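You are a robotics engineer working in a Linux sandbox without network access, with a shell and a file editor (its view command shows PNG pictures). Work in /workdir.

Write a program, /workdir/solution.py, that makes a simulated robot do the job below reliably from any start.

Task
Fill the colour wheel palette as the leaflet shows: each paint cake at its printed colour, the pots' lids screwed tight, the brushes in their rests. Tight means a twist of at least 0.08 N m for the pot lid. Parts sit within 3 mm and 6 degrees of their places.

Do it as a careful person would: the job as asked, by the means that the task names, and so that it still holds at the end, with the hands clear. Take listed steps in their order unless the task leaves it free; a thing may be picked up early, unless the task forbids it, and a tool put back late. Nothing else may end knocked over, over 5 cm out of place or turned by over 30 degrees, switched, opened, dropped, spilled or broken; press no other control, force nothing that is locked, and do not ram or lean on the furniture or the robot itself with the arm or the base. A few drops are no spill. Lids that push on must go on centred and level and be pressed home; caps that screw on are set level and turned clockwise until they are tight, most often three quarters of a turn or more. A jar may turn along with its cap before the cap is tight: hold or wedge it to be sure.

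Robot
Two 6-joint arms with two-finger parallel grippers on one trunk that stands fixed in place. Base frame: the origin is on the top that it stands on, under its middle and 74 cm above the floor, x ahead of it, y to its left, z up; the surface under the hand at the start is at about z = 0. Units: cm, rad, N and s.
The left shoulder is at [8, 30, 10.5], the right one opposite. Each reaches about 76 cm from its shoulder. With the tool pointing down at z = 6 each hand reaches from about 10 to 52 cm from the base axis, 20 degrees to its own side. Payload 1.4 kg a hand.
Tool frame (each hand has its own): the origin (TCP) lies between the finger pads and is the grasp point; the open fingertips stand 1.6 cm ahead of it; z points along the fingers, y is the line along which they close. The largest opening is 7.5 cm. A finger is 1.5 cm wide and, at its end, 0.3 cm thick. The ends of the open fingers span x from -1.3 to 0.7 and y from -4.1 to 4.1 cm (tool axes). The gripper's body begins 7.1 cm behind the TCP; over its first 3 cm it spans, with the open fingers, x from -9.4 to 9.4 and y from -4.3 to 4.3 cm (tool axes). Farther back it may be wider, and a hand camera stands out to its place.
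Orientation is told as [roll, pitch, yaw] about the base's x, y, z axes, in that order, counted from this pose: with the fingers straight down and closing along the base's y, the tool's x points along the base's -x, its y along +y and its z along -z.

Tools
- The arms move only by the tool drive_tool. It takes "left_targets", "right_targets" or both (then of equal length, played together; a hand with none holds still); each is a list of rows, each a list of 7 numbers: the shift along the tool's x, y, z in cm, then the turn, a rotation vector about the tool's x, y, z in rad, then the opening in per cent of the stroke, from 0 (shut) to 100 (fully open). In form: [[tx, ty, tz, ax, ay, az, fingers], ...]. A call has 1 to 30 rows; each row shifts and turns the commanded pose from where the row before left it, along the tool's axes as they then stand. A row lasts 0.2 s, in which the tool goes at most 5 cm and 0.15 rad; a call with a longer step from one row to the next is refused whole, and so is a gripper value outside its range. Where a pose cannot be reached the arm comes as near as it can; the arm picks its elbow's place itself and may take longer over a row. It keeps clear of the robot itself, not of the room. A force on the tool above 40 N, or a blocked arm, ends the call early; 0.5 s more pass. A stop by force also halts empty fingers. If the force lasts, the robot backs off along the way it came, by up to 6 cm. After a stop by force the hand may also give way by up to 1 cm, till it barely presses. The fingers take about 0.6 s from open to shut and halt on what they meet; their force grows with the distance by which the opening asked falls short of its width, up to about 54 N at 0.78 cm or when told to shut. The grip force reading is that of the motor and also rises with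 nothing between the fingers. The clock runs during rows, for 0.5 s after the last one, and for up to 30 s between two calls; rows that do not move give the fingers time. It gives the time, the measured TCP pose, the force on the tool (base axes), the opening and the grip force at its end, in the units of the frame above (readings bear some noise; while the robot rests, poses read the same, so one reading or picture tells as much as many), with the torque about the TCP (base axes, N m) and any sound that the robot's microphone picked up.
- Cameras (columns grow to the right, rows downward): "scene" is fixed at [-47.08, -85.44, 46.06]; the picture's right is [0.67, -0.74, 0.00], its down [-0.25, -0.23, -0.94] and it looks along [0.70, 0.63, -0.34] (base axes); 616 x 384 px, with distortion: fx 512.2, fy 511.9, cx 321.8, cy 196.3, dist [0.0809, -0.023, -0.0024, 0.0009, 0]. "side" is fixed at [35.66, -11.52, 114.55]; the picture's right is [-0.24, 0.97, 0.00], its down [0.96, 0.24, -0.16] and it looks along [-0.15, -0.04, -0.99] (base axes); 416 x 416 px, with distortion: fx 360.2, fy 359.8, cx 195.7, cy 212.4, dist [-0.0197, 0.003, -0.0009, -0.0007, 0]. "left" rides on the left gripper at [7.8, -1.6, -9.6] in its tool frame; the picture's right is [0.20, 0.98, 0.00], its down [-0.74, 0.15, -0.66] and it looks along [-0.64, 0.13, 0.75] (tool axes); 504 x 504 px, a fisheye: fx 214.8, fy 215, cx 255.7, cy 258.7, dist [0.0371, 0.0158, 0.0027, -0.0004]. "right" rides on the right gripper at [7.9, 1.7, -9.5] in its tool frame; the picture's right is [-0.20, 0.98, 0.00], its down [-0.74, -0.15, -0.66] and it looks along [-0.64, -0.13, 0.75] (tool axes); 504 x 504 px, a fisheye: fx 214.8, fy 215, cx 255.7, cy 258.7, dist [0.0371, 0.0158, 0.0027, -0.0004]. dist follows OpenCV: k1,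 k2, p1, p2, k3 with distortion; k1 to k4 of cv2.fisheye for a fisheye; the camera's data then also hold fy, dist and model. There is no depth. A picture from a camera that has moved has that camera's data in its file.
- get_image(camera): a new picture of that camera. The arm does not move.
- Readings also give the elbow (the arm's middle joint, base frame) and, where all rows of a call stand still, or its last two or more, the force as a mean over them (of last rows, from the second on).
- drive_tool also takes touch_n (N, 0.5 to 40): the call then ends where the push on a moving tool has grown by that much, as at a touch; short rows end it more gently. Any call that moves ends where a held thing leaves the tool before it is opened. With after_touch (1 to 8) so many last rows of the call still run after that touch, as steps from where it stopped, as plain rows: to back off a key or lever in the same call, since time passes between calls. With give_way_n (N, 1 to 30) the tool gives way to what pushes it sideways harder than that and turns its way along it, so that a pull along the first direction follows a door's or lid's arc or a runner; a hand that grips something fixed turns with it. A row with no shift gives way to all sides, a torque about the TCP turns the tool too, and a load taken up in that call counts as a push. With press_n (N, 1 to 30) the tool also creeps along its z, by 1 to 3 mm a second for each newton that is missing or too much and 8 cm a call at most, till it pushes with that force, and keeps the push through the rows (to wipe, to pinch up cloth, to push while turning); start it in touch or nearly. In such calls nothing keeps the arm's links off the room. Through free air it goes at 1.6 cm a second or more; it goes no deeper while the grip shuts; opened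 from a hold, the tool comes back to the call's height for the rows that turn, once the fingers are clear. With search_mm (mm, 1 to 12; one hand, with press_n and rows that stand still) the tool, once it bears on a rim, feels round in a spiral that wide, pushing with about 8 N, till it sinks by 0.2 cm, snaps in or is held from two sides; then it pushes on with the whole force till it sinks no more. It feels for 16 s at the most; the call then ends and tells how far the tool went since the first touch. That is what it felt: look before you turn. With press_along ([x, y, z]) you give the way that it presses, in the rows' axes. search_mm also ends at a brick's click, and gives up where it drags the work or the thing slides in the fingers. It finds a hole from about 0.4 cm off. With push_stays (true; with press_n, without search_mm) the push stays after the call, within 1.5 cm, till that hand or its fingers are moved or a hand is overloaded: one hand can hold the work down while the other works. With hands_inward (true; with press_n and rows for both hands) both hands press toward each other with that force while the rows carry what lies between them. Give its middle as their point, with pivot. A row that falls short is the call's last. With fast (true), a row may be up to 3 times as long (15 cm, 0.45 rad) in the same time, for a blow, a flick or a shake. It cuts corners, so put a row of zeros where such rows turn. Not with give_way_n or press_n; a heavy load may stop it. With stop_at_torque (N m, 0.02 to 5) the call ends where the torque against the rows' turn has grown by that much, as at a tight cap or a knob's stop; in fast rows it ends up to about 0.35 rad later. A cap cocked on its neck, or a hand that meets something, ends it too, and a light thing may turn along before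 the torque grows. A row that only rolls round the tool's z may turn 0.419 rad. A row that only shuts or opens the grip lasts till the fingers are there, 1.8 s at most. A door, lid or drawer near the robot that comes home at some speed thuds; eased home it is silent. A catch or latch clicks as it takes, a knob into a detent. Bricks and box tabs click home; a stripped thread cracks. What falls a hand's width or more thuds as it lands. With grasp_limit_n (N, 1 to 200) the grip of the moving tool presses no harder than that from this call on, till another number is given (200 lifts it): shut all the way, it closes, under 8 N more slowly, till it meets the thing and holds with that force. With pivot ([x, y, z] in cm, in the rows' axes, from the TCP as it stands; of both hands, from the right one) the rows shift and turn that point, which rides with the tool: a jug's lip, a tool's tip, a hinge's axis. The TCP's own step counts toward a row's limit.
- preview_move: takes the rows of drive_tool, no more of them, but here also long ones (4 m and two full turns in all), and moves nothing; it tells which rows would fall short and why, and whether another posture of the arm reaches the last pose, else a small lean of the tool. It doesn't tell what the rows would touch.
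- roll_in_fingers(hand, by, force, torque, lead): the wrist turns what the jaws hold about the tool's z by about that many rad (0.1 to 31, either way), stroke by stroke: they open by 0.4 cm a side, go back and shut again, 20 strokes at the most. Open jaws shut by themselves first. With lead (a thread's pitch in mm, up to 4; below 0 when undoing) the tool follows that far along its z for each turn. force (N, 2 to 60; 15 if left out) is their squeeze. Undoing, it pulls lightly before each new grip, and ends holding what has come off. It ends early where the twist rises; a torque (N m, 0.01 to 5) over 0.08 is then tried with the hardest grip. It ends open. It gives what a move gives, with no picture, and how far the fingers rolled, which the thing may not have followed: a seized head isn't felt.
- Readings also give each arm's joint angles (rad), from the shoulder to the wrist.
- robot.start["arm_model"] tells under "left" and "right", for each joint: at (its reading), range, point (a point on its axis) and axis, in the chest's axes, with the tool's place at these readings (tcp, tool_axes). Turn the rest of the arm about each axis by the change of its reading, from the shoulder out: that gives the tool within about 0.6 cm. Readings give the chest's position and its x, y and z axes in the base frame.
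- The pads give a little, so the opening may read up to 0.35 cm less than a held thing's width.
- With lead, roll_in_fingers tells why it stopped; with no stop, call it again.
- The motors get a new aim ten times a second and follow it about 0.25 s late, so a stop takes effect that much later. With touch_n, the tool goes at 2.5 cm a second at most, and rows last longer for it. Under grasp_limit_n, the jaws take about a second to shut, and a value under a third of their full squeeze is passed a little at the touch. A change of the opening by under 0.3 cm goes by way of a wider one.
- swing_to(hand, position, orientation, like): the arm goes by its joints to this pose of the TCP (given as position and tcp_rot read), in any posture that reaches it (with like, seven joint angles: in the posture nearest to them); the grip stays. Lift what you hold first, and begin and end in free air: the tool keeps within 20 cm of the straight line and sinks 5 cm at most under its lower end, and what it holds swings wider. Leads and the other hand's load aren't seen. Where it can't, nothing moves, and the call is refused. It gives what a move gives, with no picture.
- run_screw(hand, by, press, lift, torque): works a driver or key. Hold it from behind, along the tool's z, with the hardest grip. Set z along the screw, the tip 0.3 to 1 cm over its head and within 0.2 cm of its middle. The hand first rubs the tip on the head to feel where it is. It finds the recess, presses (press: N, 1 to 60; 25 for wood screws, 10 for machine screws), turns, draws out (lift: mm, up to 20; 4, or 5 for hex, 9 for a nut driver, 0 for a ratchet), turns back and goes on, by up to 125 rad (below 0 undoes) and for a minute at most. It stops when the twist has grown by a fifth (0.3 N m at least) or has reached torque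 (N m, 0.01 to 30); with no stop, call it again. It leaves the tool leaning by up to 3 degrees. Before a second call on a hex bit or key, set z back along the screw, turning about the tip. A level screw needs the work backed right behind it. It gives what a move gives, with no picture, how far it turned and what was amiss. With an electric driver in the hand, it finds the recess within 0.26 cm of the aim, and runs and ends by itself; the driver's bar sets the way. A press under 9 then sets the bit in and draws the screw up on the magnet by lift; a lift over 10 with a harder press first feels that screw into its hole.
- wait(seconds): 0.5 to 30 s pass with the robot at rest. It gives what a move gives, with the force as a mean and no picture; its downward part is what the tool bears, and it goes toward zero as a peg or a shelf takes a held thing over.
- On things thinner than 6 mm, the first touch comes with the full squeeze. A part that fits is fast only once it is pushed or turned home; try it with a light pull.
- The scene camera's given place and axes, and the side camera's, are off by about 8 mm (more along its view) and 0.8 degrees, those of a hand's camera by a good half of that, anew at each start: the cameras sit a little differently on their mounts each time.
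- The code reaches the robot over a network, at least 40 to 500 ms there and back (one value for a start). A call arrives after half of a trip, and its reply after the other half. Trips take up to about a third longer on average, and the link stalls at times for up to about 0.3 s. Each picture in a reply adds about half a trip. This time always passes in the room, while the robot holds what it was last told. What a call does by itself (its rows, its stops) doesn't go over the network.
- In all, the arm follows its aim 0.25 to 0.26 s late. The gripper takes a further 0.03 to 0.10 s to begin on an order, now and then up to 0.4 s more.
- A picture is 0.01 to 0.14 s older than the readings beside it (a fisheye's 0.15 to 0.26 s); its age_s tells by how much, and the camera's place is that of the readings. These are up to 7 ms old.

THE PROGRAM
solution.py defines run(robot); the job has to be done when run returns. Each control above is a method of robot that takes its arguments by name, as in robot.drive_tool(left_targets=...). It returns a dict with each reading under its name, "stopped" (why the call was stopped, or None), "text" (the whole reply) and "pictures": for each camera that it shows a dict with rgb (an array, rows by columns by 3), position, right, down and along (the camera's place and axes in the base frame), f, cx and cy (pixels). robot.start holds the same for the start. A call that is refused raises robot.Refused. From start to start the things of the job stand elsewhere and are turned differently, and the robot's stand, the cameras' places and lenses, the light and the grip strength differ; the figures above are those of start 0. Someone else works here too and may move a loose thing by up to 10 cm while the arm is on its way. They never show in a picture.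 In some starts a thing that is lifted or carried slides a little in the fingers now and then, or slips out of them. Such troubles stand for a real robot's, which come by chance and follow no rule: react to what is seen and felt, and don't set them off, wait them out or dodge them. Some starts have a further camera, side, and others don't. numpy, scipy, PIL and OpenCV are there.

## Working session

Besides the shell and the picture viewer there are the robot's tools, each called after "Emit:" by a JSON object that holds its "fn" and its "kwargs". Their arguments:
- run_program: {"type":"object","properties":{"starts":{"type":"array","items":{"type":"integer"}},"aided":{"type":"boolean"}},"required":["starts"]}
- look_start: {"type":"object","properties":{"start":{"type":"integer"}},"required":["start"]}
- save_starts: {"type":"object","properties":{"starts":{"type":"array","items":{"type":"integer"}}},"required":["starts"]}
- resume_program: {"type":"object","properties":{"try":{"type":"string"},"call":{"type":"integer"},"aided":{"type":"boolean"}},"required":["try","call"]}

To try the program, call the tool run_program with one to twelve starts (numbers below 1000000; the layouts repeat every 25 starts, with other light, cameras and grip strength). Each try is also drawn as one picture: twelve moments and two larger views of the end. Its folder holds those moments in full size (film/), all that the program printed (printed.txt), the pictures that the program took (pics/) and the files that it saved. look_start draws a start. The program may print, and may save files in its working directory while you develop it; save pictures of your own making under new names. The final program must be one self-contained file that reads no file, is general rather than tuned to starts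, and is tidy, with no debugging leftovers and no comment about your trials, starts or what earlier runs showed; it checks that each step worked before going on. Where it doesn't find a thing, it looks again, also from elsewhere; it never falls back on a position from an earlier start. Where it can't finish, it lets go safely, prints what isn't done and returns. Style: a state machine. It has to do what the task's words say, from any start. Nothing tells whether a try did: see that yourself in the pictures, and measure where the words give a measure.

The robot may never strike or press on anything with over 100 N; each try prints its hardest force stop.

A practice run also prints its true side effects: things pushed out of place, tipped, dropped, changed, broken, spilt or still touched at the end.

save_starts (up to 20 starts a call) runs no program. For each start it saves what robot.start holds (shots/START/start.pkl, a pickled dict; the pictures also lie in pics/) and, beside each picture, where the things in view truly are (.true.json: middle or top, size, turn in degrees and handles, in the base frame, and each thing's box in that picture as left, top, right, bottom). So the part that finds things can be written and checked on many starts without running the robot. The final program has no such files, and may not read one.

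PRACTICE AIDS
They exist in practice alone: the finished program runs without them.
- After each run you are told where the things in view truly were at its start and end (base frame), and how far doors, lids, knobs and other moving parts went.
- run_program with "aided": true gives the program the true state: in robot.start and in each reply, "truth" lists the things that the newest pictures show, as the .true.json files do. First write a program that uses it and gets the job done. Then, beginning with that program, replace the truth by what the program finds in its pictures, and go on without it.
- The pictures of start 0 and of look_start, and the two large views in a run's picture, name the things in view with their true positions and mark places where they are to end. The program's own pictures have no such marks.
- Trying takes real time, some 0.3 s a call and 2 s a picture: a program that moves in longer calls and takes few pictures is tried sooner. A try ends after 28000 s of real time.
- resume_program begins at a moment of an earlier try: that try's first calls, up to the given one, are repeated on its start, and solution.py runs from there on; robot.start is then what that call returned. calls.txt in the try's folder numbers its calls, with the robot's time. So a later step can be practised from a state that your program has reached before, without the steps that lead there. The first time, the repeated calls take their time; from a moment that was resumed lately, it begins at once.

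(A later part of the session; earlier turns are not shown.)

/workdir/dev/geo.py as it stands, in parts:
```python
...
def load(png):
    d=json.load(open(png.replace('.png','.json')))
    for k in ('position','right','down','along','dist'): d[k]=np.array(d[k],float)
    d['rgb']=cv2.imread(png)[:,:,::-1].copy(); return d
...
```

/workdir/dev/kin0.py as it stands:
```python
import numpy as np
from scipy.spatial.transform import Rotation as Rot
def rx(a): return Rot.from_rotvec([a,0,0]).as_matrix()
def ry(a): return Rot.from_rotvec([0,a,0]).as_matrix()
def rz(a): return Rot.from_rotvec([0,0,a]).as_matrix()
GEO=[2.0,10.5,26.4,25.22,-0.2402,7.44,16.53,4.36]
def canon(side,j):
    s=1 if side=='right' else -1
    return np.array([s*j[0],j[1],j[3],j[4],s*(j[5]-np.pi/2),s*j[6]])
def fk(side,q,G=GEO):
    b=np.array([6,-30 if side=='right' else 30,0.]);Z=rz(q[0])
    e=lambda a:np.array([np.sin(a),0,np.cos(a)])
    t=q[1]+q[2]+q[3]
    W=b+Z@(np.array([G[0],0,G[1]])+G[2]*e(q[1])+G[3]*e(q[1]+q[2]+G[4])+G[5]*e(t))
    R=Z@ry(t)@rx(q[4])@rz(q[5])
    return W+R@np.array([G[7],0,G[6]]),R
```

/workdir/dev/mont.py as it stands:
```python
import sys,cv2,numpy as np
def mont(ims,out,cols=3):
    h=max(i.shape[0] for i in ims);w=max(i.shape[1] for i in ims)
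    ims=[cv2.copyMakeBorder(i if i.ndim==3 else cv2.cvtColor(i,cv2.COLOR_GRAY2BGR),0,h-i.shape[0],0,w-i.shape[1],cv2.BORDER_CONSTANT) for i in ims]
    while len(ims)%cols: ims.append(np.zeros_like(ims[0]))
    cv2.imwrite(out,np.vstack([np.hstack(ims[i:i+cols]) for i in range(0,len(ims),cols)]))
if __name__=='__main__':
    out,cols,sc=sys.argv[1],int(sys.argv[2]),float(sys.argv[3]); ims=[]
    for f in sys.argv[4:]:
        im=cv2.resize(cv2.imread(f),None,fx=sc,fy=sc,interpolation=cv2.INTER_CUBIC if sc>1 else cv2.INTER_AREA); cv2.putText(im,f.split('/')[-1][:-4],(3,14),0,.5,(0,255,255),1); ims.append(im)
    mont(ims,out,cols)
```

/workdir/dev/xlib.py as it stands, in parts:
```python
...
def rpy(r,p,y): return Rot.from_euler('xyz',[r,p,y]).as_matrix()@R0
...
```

Emit:
{"fn": "run_program", "kwargs": {"starts": [0,4,5,10], "aided": true}}

```text
start 0: the program ran to its end; ended at 99 s after 84 calls; force stops 0; side effects: none; picture: runs/005_start0/film.png
truly, at the start (base frame, cm): colour wheel palette middle [31.7, -18.6, 1.3], turned -88.0 degrees; yellow paint cake middle [44.3, 13.0, 0.9], turned 129.0 degrees; orange paint cake middle [29.4, 6.1, 0.9], turned -100.0 degrees; red paint cake middle [13.3, -38.4, 0.9], turned -7.0 degrees; pink paint cake middle [24.4, 23.9, 0.9], turned 141.0 degrees; purple paint cake middle [15.5, 21.6, 0.9], turned -1.0 degrees; blue paint cake middle [14.9, 11.1, 0.9], turned 111.0 degrees; teal paint cake middle [22.0, -45.0, 0.9], turned 97.0 degrees; green paint cake middle [13.3, -49.4, 0.9], turned 43.0 degrees; white paint cake middle [37.2, 2.8, 0.9], turned -62.0 degrees; black paint cake middle [37.4, 10.0, 0.9], turned 84.0 degrees; brown paint cake middle [23.0, 15.2, 0.9], turned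 -107.0 degrees; grey paint cake middle [10.5, -4.7, 0.9], turned -102.0 degrees; mixing dish middle [47.2, 4.7, 1.0], turned -122.0 degrees; water pot middle [31.4, -44.6, 2.5], turned -94.0 degrees; water pot middle [34.0, -51.2, 2.5], turned -87.0 degrees
truly, at the end (base frame, cm): colour wheel palette middle [31.7, -18.6, 1.3], turned -88.0 degrees; yellow paint cake middle [44.3, 13.0, 0.9], turned 129.0 degrees; orange paint cake middle [29.4, 6.1, 0.9], turned -100.0 degrees; red paint cake middle [13.3, -38.4, 0.9], turned -7.0 degrees; pink paint cake middle [24.4, 23.9, 0.9], turned 141.0 degrees; purple paint cake middle [15.5, 21.6, 0.9], turned -1.0 degrees; blue paint cake middle [14.9, 11.1, 0.9], turned 111.0 degrees; teal paint cake middle [22.0, -45.0, 0.9], turned 97.0 degrees; green paint cake middle [13.3, -49.4, 0.9], turned 43.0 degrees; white paint cake middle [37.2, 2.8, 0.9], turned -62.0 degrees; black paint cake middle [37.4, 10.0, 0.9], turned 84.0 degrees; brown paint cake middle [23.0, 15.2, 0.9], turned -107.0 degrees; grey paint cake middle [10.5, -4.7, 0.9], turned -102.0 degrees; mixing dish middle [47.2, 4.7, 1.0], turned -122.0 degrees; water pot middle [31.4, -44.6, 2.5], turned -94.0 degrees; water pot middle [34.0, -51.2, 2.5], turned -87.0 degrees
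 None []
right t 71.1 cmd [ 31.7 -18.6   8.2] err [-0.33 -0.25 -0.96] rot [-0.5  1.2  0.1] F [-1.2, -0.2, -2.5] T [0.01, -0.03, 0.04] op 1.89 0.1 stop None []
right t 72.0 cmd [ 31.7 -18.6   7.9] err [-0.37 -0.26 -0.64] rot [-0.6  1.3  0.1] F [0.7, -1.6, -1.8] T [0.0, -0.03, 0.03] op 1.89 0.1 stop None []
right t 73.0 cmd [ 31.7 -18.6   7.6] err [-0.32 -0.23 -0.35] rot [-0.5  1.2  0.1] F [1.8, -0.3, 0.1] T [0.0, 0.04, 0.05] op 1.89 0.1 stop None []
right t 73.9 cmd [ 31.7 -18.6   7.3] err [-0.1  -0.12 -0.06] rot [-0.2  0.5  0.1] F [2.0, -0.1, 0.3] T [-0.04, 0.03, 0.04] op 1.89 0.1 stop None []
right t 74.8 cmd [ 31.7 -18.6   7. ] err [ 0.13 -0.03  0.2 ] rot [-0.   0.   0.1] F [2.3, 0.1, 1.7] T [0.0, 0.06, 0.02] op 1.89 0.0 stop None []
right t 75.7 cmd [ 31.7 -18.6   6.7] err [ 0.13 -0.05  0.25] rot [-0.   0.   0.1] F [2.0, 1.3, 1.5] T [0.0, 0.06, 0.03] op 1.89 0.1 stop None []
right t 76.6 cmd [ 31.7 -18.6   6.4] err [ 0.16 -0.02  0.32] rot [ 0.1 -0.3  0.1] F [2.7, -0.3, 2.6] T [-0.02, 0.01, 0.03] op 1.89 0.0 stop None []
right t 77.5 cmd [ 31.7 -18.6   6.7] err [0.2  0.   0.02] rot [ 0.2 -0.4  0.1] F [1.1, 1.4, -0.4] T [-0.03, 0.01, 0.01] op 1.89 0.0 stop None []
right t 78.5 cmd [ 31.7 -18.6   7. ] err [ 0.16 -0.03 -0.26] rot [ 0.1 -0.3  0.1] F [-0.2, 0.4, -0.3] T [0.02, -0.03, 0.01] op 1.89 0.0 stop None []
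right t 81.1 cmd [ 20. -50.  12.] err [ 0.1   0.02 -0.43] rot [-0.6 -0.7  0.6] F [-2.6, 2.1, -1.7] T [0.03, -0.07, 0.02] op 1.89 0.0 stop None []
left t 82.9 cmd [30. 15. 12.] err [-0.03 -0.19 -0.18] rot [-0.3  1.2 -0.6] F [3.8, -2.4, 1.8] T [0.01, -0.01, -0.05] op 7.49 0.1 stop None []
left t 85.2 cmd [29.51 -5.15  8.86] err [-0.29  0.09  0.28] rot [-0.3  0.7  0.7] F [-2.3, 5.3, -1.4] T [0.03, 0.04, 0.01] op 7.49 0.0 stop None []
left t 86.9 cmd [25.4  -5.2  10.78] err [-0.11 -0.12  0.26] rot [-0.9  0.1  0.9] F [-3.8, 5.8, -2.6] T [-0.05, 0.05, 0.0] op 5.31 0.0 stop None []
left t 89.9 cmd [31.11 -4.05 10.38] err [ 0.12  0.07 -0.82] rot [ 1.4  0.4 -0.8] F [3.9, -4.9, 1.1] T [0.08, -0.03, -0.02] op 3.81 0.1 stop None []
left t 92.7 cmd [25.02 -4.    8.44] err [ 0.2  -0.45 -0.35] rot [-0.4  0.5  0.5] F [2.3, -3.7, 0.5] T [-0.04, 0.03, 0.04] op 1.89 0.2 stop None []
left t 95.7 cmd [36.78 -9.1   8.07] err [-0.42 -0.04  0.87] rot [-0.  -0.2 -0.8] F [-1.9, 2.4, 0.1] T [0.08, 0.04, -0.02] op 0.0 42.1 stop None []
left t 99.1 cmd [37.5  -8.23  7.  ] err [0.11 0.09 0.14] rot [-0.4  1.   0.8] F [2.9, -2.1, 1.1] T [0.02, 0.11, 0.01] op 7.49 0.0 stop None []

start 4: the program ran to its end; ended at 111 s after 84 calls; force stops 0; side effects: none; picture: runs/005_start4/film.png
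truly, at the start (base frame, cm): colour wheel palette middle [34.0, -18.0, 1.3], turned -90.0 degrees; yellow paint cake middle [37.8, 12.3, 0.9], turned -67.0 degrees; orange paint cake middle [28.0, 2.6, 0.9], turned 165.0 degrees; red paint cake middle [21.2, -42.8, 0.9], turned 100.0 degrees; pink paint cake middle [26.0, 28.2, 0.9], turned -146.0 degrees; purple paint cake middle [23.2, 21.5, 0.9], turned -72.0 degrees; blue paint cake middle [23.2, 9.6, 0.9], turned -100.0 degrees; teal paint cake middle [25.1, -51.9, 0.9], turned 64.0 degrees; green paint cake middle [25.8, -62.8, 0.9], turned 157.0 degrees; white paint cake middle [39.2, 4.4, 0.9], turned -9.0 degrees; black paint cake middle [48.0, 22.9, 0.9], turned 43.0 degrees; brown paint cake middle [30.7, 13.1, 0.9], turned 69.0 degrees; grey paint cake middle [10.8, 3.0, 0.9], turned -165.0 degrees; mixing dish middle [14.0, 18.7, 1.0], turned 146.0 degrees; water pot middle [29.7, -42.8, 2.5], turned -93.0 degrees; water pot middle [35.3, -51.1, 2.5], turned -97.0 degrees
truly, at the end (base frame, cm): colour wheel palette middle [34.0, -18.0, 1.3], turned -90.0 degrees; yellow paint cake middle [37.8, 12.3, 0.9], turned -67.0 degrees; orange paint cake middle [28.0, 2.6, 0.9], turned 165.0 degrees; red paint cake middle [21.2, -42.8, 0.9], turned 100.0 degrees; pink paint cake middle [26.0, 28.2, 0.9], turned -146.0 degrees; purple paint cake middle [23.2, 21.5, 0.9], turned -72.0 degrees; blue paint cake middle [23.2, 9.6, 0.9], turned -100.0 degrees; teal paint cake middle [25.1, -51.9, 0.9], turned 64.0 degrees; green paint cake middle [25.8, -62.8, 0.9], turned 157.0 degrees; white paint cake middle [39.2, 4.4, 0.9], turned -9.0 degrees; black paint cake middle [48.0, 22.9, 0.9], turned 43.0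 degrees; brown paint cake middle [30.7, 13.1, 0.9], turned 69.0 degrees; grey paint cake middle [10.8, 3.0, 0.9], turned -165.0 degrees; mixing dish middle [14.0, 18.7, 1.0], turned 146.0 degrees; water pot middle [29.7, -42.8, 2.5], turned -93.0 degrees; water pot middle [35.3, -51.1, 2.5], turned -97.0 degrees

right t 81.7 cmd [ 34.  -18.    8.2] err [-0.16 -0.38 -0.78] rot [-0.8  0.7  0.2] F [0.0, -0.4, -1.9] T [0.0, -0.03, 0.03] op 1.91 0.0 stop None []
right t 82.9 cmd [ 34.  -18.    7.9] err [-0.19 -0.39 -0.47] rot [-0.8  0.8  0.1] F [0.7, -0.5, -1.3] T [-0.03, -0.01, 0.0] op 1.91 0.1 stop None []
right t 84.0 cmd [ 34.  -18.    7.6] err [-0.19 -0.37 -0.17] rot [-0.7  0.7  0.1] F [1.0, 0.0, -0.3] T [-0.05, 0.0, 0.01] op 1.91 0.1 stop None []
right t 85.0 cmd [ 34.  -18.    7.3] err [ 0.02 -0.28  0.1 ] rot [-0.5  0.3  0.1] F [2.6, 0.7, 1.3] T [-0.07, 0.03, 0.03] op 1.91 0.1 stop None []
right t 86.2 cmd [ 34. -18.   7.] err [ 0.11 -0.21  0.23] rot [-0.4 -0.1  0.2] F [1.6, -0.2, 1.6] T [-0.07, 0.01, 0.02] op 1.91 0.1 stop None []
right t 87.3 cmd [ 34.  -18.    6.7] err [ 0.07 -0.25  0.31] rot [-0.5  0.1  0.2] F [1.6, -0.7, 1.1] T [-0.06, -0.02, 0.01] op 1.91 0.1 stop None []
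right t 88.5 cmd [ 34.  -18.    6.4] err [ 0.1  -0.21  0.41] rot [-0.4 -0.2  0.2] F [0.9, 0.2, 1.7] T [-0.03, 0.02, 0.04] op 1.91 0.1 stop None []
right t 89.6 cmd [ 34.  -18.    6.7] err [ 0.14 -0.2   0.11] rot [-0.3 -0.3  0.2] F [1.0, -0.3, 1.0] T [0.01, 0.03, 0.03] op 1.91 0.1 stop None []
right t 90.7 cmd [ 34. -18.   7.] err [ 0.13 -0.2  -0.18] rot [-0.3 -0.3  0.2] F [0.1, -0.4, -0.1] T [-0.02, -0.03, 0.02] op 1.91 0.0 stop None []
right t 93.6 cmd [ 20. -50.  12.] err [0.25 0.08 0.02] rot [-0.7 -0.9  0. ] F [-1.6, 1.8, -2.0] T [0.01, -0.12, 0.02] op 1.91 0.0 stop None []
left t 95.6 cmd [30. 15. 12.] err [-0.27 -0.37 -0.37] rot [ 0.   1.8 -0. ] F [3.0, -2.0, 2.5] T [0.04, 0.05, 0.02] op 7.49 0.0 stop None []
left t 97.9 cmd [28.69 -2.73  7.63] err [-0.37  0.41 -0.02] rot [0.4 1.  0.4] F [-2.7, 3.7, -1.0] T [0.01, 0.08, 0.01] op 7.49 0.2 stop None []
left t 100.2 cmd [29.83 -8.48  9.46] err [-0.04  0.15  0.24] rot [-0.3  0.5  0.6] F [-3.1, 5.2, -1.8] T [-0.02, 0.04, 0.01] op 5.29 0.1 stop None []
left t 102.7 cmd [39.3  -5.59  8.92] err [-0.17 -0.04  1.11] rot [-0.9 -0.2  0.5] F [-0.2, 2.1, 0.4] T [0.04, 0.08, 0.05] op 3.82 0.2 stop None []
left t 105.2 cmd [29.67 -2.2   7.17] err [ 0.63 -0.4  -0.49] rot [ 0.4 -0.5 -0.4] F [3.2, -2.8, 0.1] T [-0.02, -0.05, -0.04] op 1.91 0.1 stop None []
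left t 107.4 cmd [26.52 -2.   10.37] err [ 0.4   0.04 -1.14] rot [ 1.6  0.3 -0.2] F [0.8, -0.3, -2.3] T [-0.02, -0.05, -0.04] op 0.0 44.8 stop None []
left t 110.2 cmd [39.7  -6.26  9.25] err [-0.33  0.66  0.1 ] rot [ 1.3 -0.2 -0.3] F [-3.5, 3.1, -1.7] T [0.08, -0.03, 0.01] op 7.49 0.0 stop None []

start 5: the program ran to its end; ended at 125 s after 84 calls; force stops 0; side effects: none; picture: runs/005_start5/film.png
truly, at the start (base frame, cm): colour wheel palette middle [35.3, -11.1, 1.3], turned -91.0 degrees; yellow paint cake middle [37.6, 22.4, 0.9], turned 87.0 degrees; orange paint cake middle [28.1, 15.9, 0.9], turned -103.0 degrees; red paint cake middle [14.2, -22.6, 0.9], turned -74.0 degrees; pink paint cake middle [42.3, 40.0, 0.9], turned 112.0 degrees; purple paint cake middle [13.1, 21.8, 0.9], turned -130.0 degrees; blue paint cake middle [14.1, 12.5, 0.9], turned -71.0 degrees; teal paint cake middle [21.8, -43.9, 0.9], turned 86.0 degrees; green paint cake middle [11.7, -48.7, 0.9], turned 68.0 degrees; white paint cake middle [37.6, 10.5, 0.9], turned -56.0 degrees; black paint cake middle [43.2, 30.7, 0.9], turned -99.0 degrees; brown paint cake middle [20.2, 25.0, 0.9], turned -72.0 degrees; grey paint cake middle [15.5, 3.0, 0.9], turned -108.0 degrees; mixing dish middle [48.7, 16.8, 1.0], turned -96.0 degrees; water pot middle [29.9, -33.4, 2.5], turned -52.0 degrees; water pot middle [29.2, -46.5, 2.5], turned 115.0 degrees
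truly, at the end (base frame, cm): colour wheel palette middle [35.3, -11.1, 1.3], turned -91.0 degrees; yellow paint cake middle [37.6, 22.4, 0.9], turned 87.0 degrees; orange paint cake middle [28.1, 15.9, 0.9], turned -103.0 degrees; red paint cake middle [14.2, -22.6, 0.9], turned -74.0 degrees; pink paint cake middle [42.3, 40.0, 0.9], turned 112.0 degrees; purple paint cake middle [13.1, 21.8, 0.9], turned -130.0 degrees; blue paint cake middle [14.1, 12.5, 0.9], turned -71.0 degrees; teal paint cake middle [21.8, -43.9, 0.9], turned 86.0 degrees; green paint cake middle [11.7, -48.7, 0.9], turned 68.0 degrees; white paint cake middle [37.6, 10.5, 0.9], turned -56.0 degrees; black paint cake middle [43.2, 30.7, 0.9], turned -99.0 degrees; brown paint cake middle [20.2, 25.0, 0.9], turned -72.0 degrees; grey paint cake middle [15.5, 3.0, 0.9], turned -108.0 degrees; mixing dish middle [48.7, 16.8, 1.0], turned -96.0 degrees; water pot middle [29.9, -33.4, 2.5], turned -52.0 degrees; water pot middle [29.2, -46.5, 2.5], turned 115.0 degrees
.0 stop None []
right t 89.9 cmd [ 35.3 -11.1   8.2] err [-0.23 -0.17 -0.79] rot [-0.3  1.1 -0.1] F [-1.2, -1.0, -2.5] T [0.05, -0.03, 0.01] op 1.84 0.1 stop None []
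right t 91.1 cmd [ 35.3 -11.1   7.9] err [-0.24 -0.2  -0.48] rot [-0.3  1.1 -0.1] F [0.3, 0.3, -0.5] T [0.01, 0.03, 0.0] op 1.84 0.1 stop None []
right t 92.3 cmd [ 35.3 -11.1   7.6] err [-0.21 -0.16 -0.19] rot [-0.2  1.1 -0.1] F [0.4, 0.2, -0.7] T [0.02, 0.04, 0.03] op 1.84 0.1 stop None []
right t 93.5 cmd [ 35.3 -11.1   7.3] err [0.01 0.   0.1 ] rot [ 0.1  0.6 -0. ] F [3.2, 1.3, 1.2] T [0.03, 0.06, 0.04] op 1.84 0.1 stop None []
right t 94.8 cmd [ 35.3 -11.1   7. ] err [ 0.   -0.03  0.15] rot [ 0.2  0.5 -0. ] F [2.9, 1.6, 1.0] T [0.0, 0.06, 0.01] op 1.84 0.1 stop None []
right t 96.0 cmd [ 35.3 -11.1   6.7] err [ 0.05 -0.01  0.2 ] rot [ 0.3  0.3 -0.2] F [1.9, 1.0, 1.3] T [0.02, 0.08, 0.01] op 1.84 0.1 stop None []
right t 97.2 cmd [ 35.3 -11.1   6.4] err [0.08 0.01 0.3 ] rot [ 0.3  0.2 -0.2] F [1.8, 1.5, 2.5] T [0.0, 0.05, 0.0] op 1.84 0.1 stop None []
right t 98.3 cmd [ 35.3 -11.1   6.7] err [0.14 0.05 0.01] rot [ 0.4  0.1 -0. ] F [0.2, -1.0, -0.2] T [0.02, -0.01, 0.01] op 1.84 0.1 stop None []
right t 99.6 cmd [ 35.3 -11.1   7. ] err [ 0.09  0.03 -0.28] rot [ 0.4  0.1 -0. ] F [-0.2, -0.9, -1.1] T [0.03, 0.02, 0.02] op 1.84 0.0 stop None []
right t 102.9 cmd [ 20. -50.  12.] err [0.04 0.05 0.09] rot [-0.5 -0.6 -0.6] F [-1.1, 2.5, -2.0] T [0.05, -0.07, -0.05] op 1.84 0.1 stop None []
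left t 104.9 cmd [30. 15. 12.] err [-0.16  0.   -0.3 ] rot [ 0.1  1.4 -0.1] F [2.8, -1.4, 1.1] T [0.04, 0.01, -0.05] op 7.51 0.1 stop None []
left t 107.5 cmd [40.53 -1.75  7.13] err [-0.56  0.27  0.12] rot [0.  0.7 0.2] F [-3.6, 3.7, -2.3] T [-0.01, 0.07, 0.0] op 7.51 0.0 stop None []
left t 110.7 cmd [27.42 -2.81  8.76] err [ 0.19 -0.62 -0.96] rot [-0.3  0.7  0.3] F [2.7, -4.3, 0.3] T [-0.12, 0.03, 0.06] op 5.3 0.0 stop None []
left t 113.4 cmd [33.1   3.26 10.83] err [ 0.06 -0.44 -0.76] rot [-0.1  0.7  0.3] F [3.7, -4.1, 1.4] T [-0.03, -0.01, 0.0] op 3.81 0.1 stop None []
left t 117.0 cmd [40.71  2.65  9.22] err [-0.67  0.34  0.22] rot [ 0.6  0.5 -0.9] F [-5.1, 2.8, -1.7] T [0.04, 0.09, -0.05] op 1.9 0.0 stop None []
left t 120.5 cmd [28.42 -1.54  8.17] err [ 0.08 -0.27 -0.22] rot [-1.   0.2  0.5] F [1.5, -1.6, 0.8] T [-0.06, 0.02, 0.04] op 0.0 43.9 stop None []
left t 124.1 cmd [28.32 -2.97  8.86] err [-0.43  0.25  0.18] rot [ 0.4 -0.1 -0.9] F [-0.6, 0.9, -0.6] T [0.08, 0.0, -0.05] op 7.48 0.0 stop None []

start 10: the program ran to its end; ended at 81 s after 84 calls; force stops 0; side effects: none; picture: runs/005_start10/film.png
truly, at the start (base frame, cm): colour wheel palette middle [34.0, -8.0, 1.3], turned -90.0 degrees; yellow paint cake middle [36.7, 20.2, 0.9], turned -151.0 degrees; orange paint cake middle [29.9, 14.0, 0.9], turned -99.0 degrees; red paint cake middle [10.2, -17.6, 0.9], turned -79.0 degrees; pink paint cake middle [30.8, 27.8, 0.9], turned 43.0 degrees; purple paint cake middle [21.1, 28.1, 0.9], turned 163.0 degrees; blue paint cake middle [11.3, 13.3, 0.9], turned -57.0 degrees; teal paint cake middle [16.3, -30.8, 0.9], turned 170.0 degrees; green paint cake middle [21.2, -36.7, 0.9], turned 76.0 degrees; white paint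 cake middle [38.3, 12.3, 0.9], turned -1.0 degrees; black paint cake middle [40.4, 34.0, 0.9], turned 11.0 degrees; brown paint cake middle [29.2, 20.4, 0.9], turned -119.0 degrees; grey paint cake middle [19.1, 12.6, 0.9], turned 41.0 degrees; mixing dish middle [45.0, 18.3, 1.0], turned -100.0 degrees; water pot middle [30.4, -28.9, 2.5], turned 66.0 degrees; water pot middle [30.1, -39.7, 2.5], turned -100.0 degrees
truly, at the end (base frame, cm): colour wheel palette middle [34.0, -8.0, 1.3], turned -90.0 degrees; yellow paint cake middle [36.7, 20.2, 0.9], turned -151.0 degrees; orange paint cake middle [29.9, 14.0, 0.9], turned -99.0 degrees; red paint cake middle [10.2, -17.6, 0.9], turned -79.0 degrees; pink paint cake middle [30.8, 27.8, 0.9], turned 43.0 degrees; purple paint cake middle [21.1, 28.1, 0.9], turned 163.0 degrees; blue paint cake middle [11.3, 13.3, 0.9], turned -57.0 degrees; teal paint cake middle [16.3, -30.8, 0.9], turned 170.0 degrees; green paint cake middle [21.2, -36.7, 0.9], turned 76.0 degrees; white paint cake middle [38.3, 12.3, 0.9], turned -1.0 degrees; black paint cake middle [40.4, 34.0, 0.9], turned 11.0 degrees; brown paint cake middle [29.2, 20.4, 0.9], turned -119.0 degrees; grey paint cake middle [19.1, 12.6, 0.9], turned 41.0 degrees; mixing dish middle [45.0, 18.3, 1.0], turned -100.0 degrees; water pot middle [24.4, -31.8, 2.5], turned 69.0 degrees; water pot middle [30.1, -39.7, 2.5], turned -100.0 degrees
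 0.01] op 1.89 0.0 stop None []
right t 58.9 cmd [34.  -8.   8.2] err [-0.14 -0.28 -0.8 ] rot [-1.1  0.6 -0.2] F [-1.1, -0.2, -2.5] T [-0.02, -0.06, -0.01] op 1.89 0.0 stop None []
right t 59.6 cmd [34.  -8.   7.9] err [-0.15 -0.31 -0.51] rot [-1.2  0.7 -0.3] F [0.7, 0.3, -1.0] T [-0.04, -0.02, -0.03] op 1.89 0.1 stop None []
right t 60.4 cmd [34.  -8.   7.6] err [-0.12 -0.26 -0.21] rot [-1.1  0.7 -0.3] F [0.3, 0.8, -0.4] T [-0.06, 0.01, -0.03] op 1.89 0.1 stop None []
right t 61.1 cmd [34.  -8.   7.3] err [ 0.06 -0.13  0.07] rot [-0.8  0.2 -0.3] F [2.0, 1.6, 0.9] T [-0.05, 0.0, -0.06] op 1.89 0.1 stop None []
right t 61.9 cmd [34. -8.  7.] err [ 0.17 -0.01  0.3 ] rot [-0.6 -0.1 -0.4] F [2.5, 2.2, 2.4] T [-0.06, 0.01, -0.02] op 1.89 0.1 stop None []
right t 62.6 cmd [34.  -8.   6.7] err [ 0.15 -0.01  0.37] rot [-0.5 -0.1 -0.2] F [2.3, 1.2, 1.2] T [-0.06, 0.04, -0.01] op 1.89 0.0 stop None []
right t 63.4 cmd [34.  -8.   6.4] err [0.2  0.05 0.52] rot [-0.3 -0.4 -0.2] F [1.8, 0.7, 1.5] T [-0.02, 0.01, 0.02] op 1.89 0.1 stop None []
right t 64.2 cmd [34.  -8.   6.7] err [0.25 0.03 0.22] rot [-0.3 -0.4 -0.3] F [0.4, 0.2, 0.6] T [-0.02, -0.04, -0.02] op 1.89 0.0 stop None []
right t 64.9 cmd [34. -8.  7.] err [ 0.23  0.05 -0.07] rot [-0.3 -0.4 -0.3] F [1.2, 1.1, 0.0] T [0.0, -0.03, -0.04] op 1.89 0.2 stop None []
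right t 67.9 cmd [ 20. -50.  12.] err [ 0.   -0.04 -0.08] rot [-0.7 -0.6 -0.6] F [-1.6, 2.1, -1.4] T [0.0, -0.04, -0.05] op 1.89 0.1 stop None []
left t 69.4 cmd [30. 15. 12.] err [-0.08 -0.28 -0.05] rot [-0.2  1.2 -0.7] F [2.7, -2.0, 1.6] T [0.03, 0.07, -0.03] op 7.51 0.0 stop None []
left t 71.0 cmd [29.58  5.14  8.01] err [-0.28  0.    0.01] rot [-0.1  0.2 -0.2] F [-3.3, 3.5, -1.5] T [-0.02, 0.01, 0.0] op 7.51 0.1 stop None []
left t 72.6 cmd [27.58  7.85  9.27] err [ 0.17 -0.5  -0.33] rot [-0.2  0.2 -0.9] F [3.2, -3.6, 0.9] T [0.0, -0.03, -0.07] op 5.29 0.0 stop None []
left t 73.9 cmd [26.38  6.53  8.02] err [ 0.16 -0.08 -0.35] rot [ 0.7  0.8 -0.5] F [3.3, -3.3, 0.5] T [0.07, 0.01, -0.07] op 3.81 0.1 stop None []
left t 75.8 cmd [27.05  4.1   7.58] err [-0.15 -0.08  0.22] rot [-0.7 -0.1  0.8] F [-2.7, 4.3, -1.7] T [-0.07, -0.03, 0.05] op 1.89 0.1 stop None []
left t 77.8 cmd [28.76  7.73 10.85] err [-0.17 -0.03 -0.84] rot [ 0.9  1.1 -0.8] F [-0.3, -0.9, -1.2] T [-0.01, -0.06, -0.06] op 0.0 42.4 stop None []
left t 80.9 cmd [27.65  5.09  8.99] err [ 0.02  0.08 -0.5 ] rot [0.6 1.1 0.6] F [3.0, -3.7, 1.8] T [0.0, 0.08, 0.02] op 7.51 0.1 stop None []
```

```bash
cd /workdir; ls runs/005_start0; cat >> dev/kin0.py <<'EOF'
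def ik(side,p,R,G=GEO):
    b=np.array([6,-30 if side=='right' else 30,0.])
    W=p-R@np.array([G[7],0,G[6]])-b
    q0=np.arctan2(W[1],W[0]);M=rz(q0).T@R
    q4=-np.arcsin(M[1,2]);t=np.arctan2(M[0,2],M[2,2])%(2*np.pi);q5=np.arctan2(M[1,0],M[1,1])
    r=np.hypot(W[0],W[1])-G[0]-G[5]*np.sin(t);z=W[2]-G[1]-G[5]*np.cos(t)
    el=np.arccos(np.clip((r*r+z*z-G[2]**2-G[3]**2)/(2*G[2]*G[3]),-1,1))
    q1=np.arctan2(r,z)-np.arctan2(G[3]*np.sin(el),G[2]+G[3]*np.cos(el));q2=el-G[4]
    return np.array([q0,q1,q2,t-q1-q2,q4,q5])
EOF
python3 - <<'EOF'
import sys,pickle; sys.path.insert(0,'/workdir/dev')
from kin0 import *
from xlib import rpy
from scipy.optimize import least_squares
np.set_printoptions(linewidth=200,suppress=True,precision=3)
D=[]
for st in (0,4,5,10):
    L=pickle.load(open(f'/workdir/runs/005_start{st}/log.pkl','rb'))
    for i,(n,kw,r) in enumerate(L):
        if n=='note':
            sd=kw[1];r=L[i-1][2];D.append((st,sd,canon(sd,r[sd+'_joint angles']),np.array(r[sd+'_position']),rpy(*r[sd+'_tcp_rot']),kw[2],kw[3]))
def res(G): return np.concatenate([fk(d[1],d[2],G)[0]-d[3] for d in D])
s=least_squares(res,GEO);print(s.x.round(4).tolist(),res(s.x).std(),res(GEO).std());G=s.x
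print(np.std([Rot.from_matrix(fk(d[1],d[2],G)[1].T@d[4]).as_rotvec() for d in D],0))
prev=None
for k,d in enumerate([d for d in D if d[0]==0][:56]):
    qc=ik(d[1],d[5],d[6],G);q=ik(d[1],d[3],d[4],G)
    if prev is not None: print(k,'dq',np.round((q-prev)*1000).astype(int),'\t q-qc',np.round((q-qc)*1000).astype(int))
    prev=q
EOF
```

```text
calls.txt
film
film.png
log.pkl
pics
printed.txt
solution.py
[2.0659, 10.4354, 26.4219, 25.1582, -0.2408, 7.3467, 16.6598, 4.4039] 0.02426670916511552 0.034599172445604634
[0.001 0.001 0.001]
1 dq [854  64  44 -81   4  36] 	 q-qc [  3 -15  25  -3 -11   2]
2 dq [-265  237 -198   -8    5 -550] 	 q-qc [  1 -14  18   2  -8  12]
3 dq [ -56 -340  293   47    0 1366] 	 q-qc [  9  15 -16  -4  -4  -3]
4 dq [-121  434 -499  -30    3 -808] 	 q-qc [ 2 -8 14 -3 -3  9]
5 dq [-125 -582  731  -41    3 -645] 	 q-qc [11 11 -9 -3 -1 19]
6 dq [ 178  290 -427  111   -1  460] 	 q-qc [-3 -7 10 -8 -2 -8]
7 dq [-165  198 -258    7    1  169] 	 q-qc [  6 -10  13   1  -1  -6]
8 dq [224   9  -7   3  -6 828] 	 q-qc [  2 -11  17 -10   1  -7]
9 dq [  -34  -586   669   -78     7 -1556] 	 q-qc [ 10   9 -13  -2 -12  16]
10 dq [-349  252 -241   23    3  729] 	 q-qc [  8 -13  21  -9   4  -6]
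11 dq [ 241 -160  133   41   -5  810] 	 q-qc [ -7  10  -8 -10   3 -12]
12 dq [  385   288  -282   -32    -2 -1068] 	 q-qc [ -3 -16  20   7  -6  11]
13 dq [-255  102    2 -103    3  259] 	 q-qc [  2 -12 -13   8   0  -6]
14 dq [-334 -277  154  156    1  456] 	 q-qc [  2  12 -13 -11   2 -11]
15 dq [ 347  -58   56  -16   -3 -234] 	 q-qc [ -3  13 -11  12   0   8]
16 dq [ 238  504 -497   26   -1 -208] 	 q-qc [ -3 -18  15  -3  -3   8]
17 dq [-263 -287  429 -257    2    1] 	 q-qc [  8  19 -17  24  -1  10]
18 dq [ -3   0   3 -14   0  -1] 	 q-qc [ 9  9 -2  9  0 13]
19 dq [-6  0  1 -3 -1 -4] 	 q-qc [ 8 -2 10  5  0 13]
20 dq [-4  1 -1  1 -1 -4] 	 q-qc [  7 -11  20   4   0  13]
21 dq [ -4   8 -10   2   1  -4] 	 q-qc [  7 -14  21   4   2  12]
22 dq [ 1 -1  1 -1  0 -1] 	 q-qc [ 4 -5 10  5  1  8]
23 dq [0 0 0 0 0 0] 	 q-qc [ 1  5 -1  7  1  4]
24 dq [ 3 -1  1 -1  0  2] 	 q-qc [  0  15 -11   7   0   2]
25 dq [ 2 -5 10 -1  0  0] 	 q-qc [ -2  20 -12   7   0  -2]
26 dq [  1 -10   8   0   0  -1] 	 q-qc [ -5  20 -16   8  -1  -7]
27 dq [ 4 -7 10  0 -1  4] 	 q-qc [ -5  23 -17   8  -3  -7]
28 dq [ 0 -3  1  0  0  0] 	 q-qc [-2 10 -5  7 -2 -3]
29 dq [-2  0  1 -1  0  0] 	 q-qc [ 1 -1  7  5 -2  1]
30 dq [ 4  1 -2  1  0  2] 	 q-qc [-4 -4 10  6 -3 -6]
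31 dq [11 -2  2 -3  0 11] 	 q-qc [ -3 -11  18   3  -5  -4]
32 dq [ 8  0 -2  0  2  8] 	 q-qc [ -3 -15  21   2  -4  -5]
33 dq [  8   7 -10   3  -1   8] 	 q-qc [ -4 -14  16   5  -6  -5]
34 dq [-3  0  0  0  0 -1] 	 q-qc [ 1 -9 10  6 -5  2]
35 dq [-2 -1  3 -3  0  0] 	 q-qc [ 8 -6  8  3 -4 11]
36 dq [-11   0   0   0   1  -5] 	 q-qc [ 7 -1  3  3 -1 14]
37 dq [-11   0   0   0  -2 -11] 	 q-qc [ 5  3 -2  4 -1 12]
38 dq [-8  0  0  0  1 -7] 	 q-qc [ 7  8 -7  5  1 14]
39 dq [-7  1  0  1  0 -9] 	 q-qc [  9  13 -12   6   2  14]
40 dq [ 1  0  1  0  0 -2] 	 q-qc [ 0  9 -6  6  0  3]
41 dq [3 0 0 0 0 1] 	 q-qc [-6  4 -1  5 -1 -6]
42 dq [0 0 0 0 0 0] 	 q-qc [-6  7  9 -6 -1 -6]
43 dq [0 0 0 3 0 0] 	 q-qc [ -6   9  18 -15  -1  -5]
44 dq [ 3  0 -3 11  0  1] 	 q-qc [ -3  11  25 -15  -1  -5]
45 dq [ 0 -1 -8 11  0  0] 	 q-qc [ -3  12  27 -17  -1  -5]
46 dq [ 0  0 -1  3  0  0] 	 q-qc [-3 10 16 -2 -1 -4]
47 dq [ 0  0  0 -2  0  0] 	 q-qc [-3  8  6  8 -1 -4]
48 dq [  0  -2   2 -12   0   0] 	 q-qc [-2  4 -2  8 -1 -4]
49 dq [  0   0   1 -11   0   0] 	 q-qc [ -3   2 -11   8  -1  -4]
50 dq [ -1   2   8 -10   0  -1] 	 q-qc [ -3   2 -12  10  -1  -5]
51 dq [  0  -1  11 -14   0   0] 	 q-qc [ -3  -2 -11   8  -1  -4]
52 dq [ 0  0  0 -2  0  0] 	 q-qc [-3  0 -1 -6 -1 -4]
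53 dq [ 0  0 -1  3  0  0] 	 q-qc [ -3   3   8 -15  -1  -4]
54 dq [-1372   -39  -139   317    -3    -4] 	 q-qc [  3 -12  28 -31  -4  -9]
55 dq [ 401   84 -111  -43   21   20] 	 q-qc [  2  16 -10   8  17  11]
```

```bash
cd /workdir; python3 - <<'EOF'
import sys,glob,cv2; sys.path.insert(0,'/workdir/dev')
from mont import mont
ims=[]
for st,ks in ((4,(1,3)),(5,(2,4)),(10,(5,9))):
    fs=sorted(glob.glob(f'/workdir/runs/005_start{st}/pics/*right.png'))
    for k in ks: ims.append(cv2.resize(cv2.imread(fs[k])[:330,30:480],None,fx=1.45,fy=1.45,interpolation=cv2.INTER_CUBIC))
mont(ims,'/workdir/v/a.png',3)
EOF
```

```text
(no output)
```

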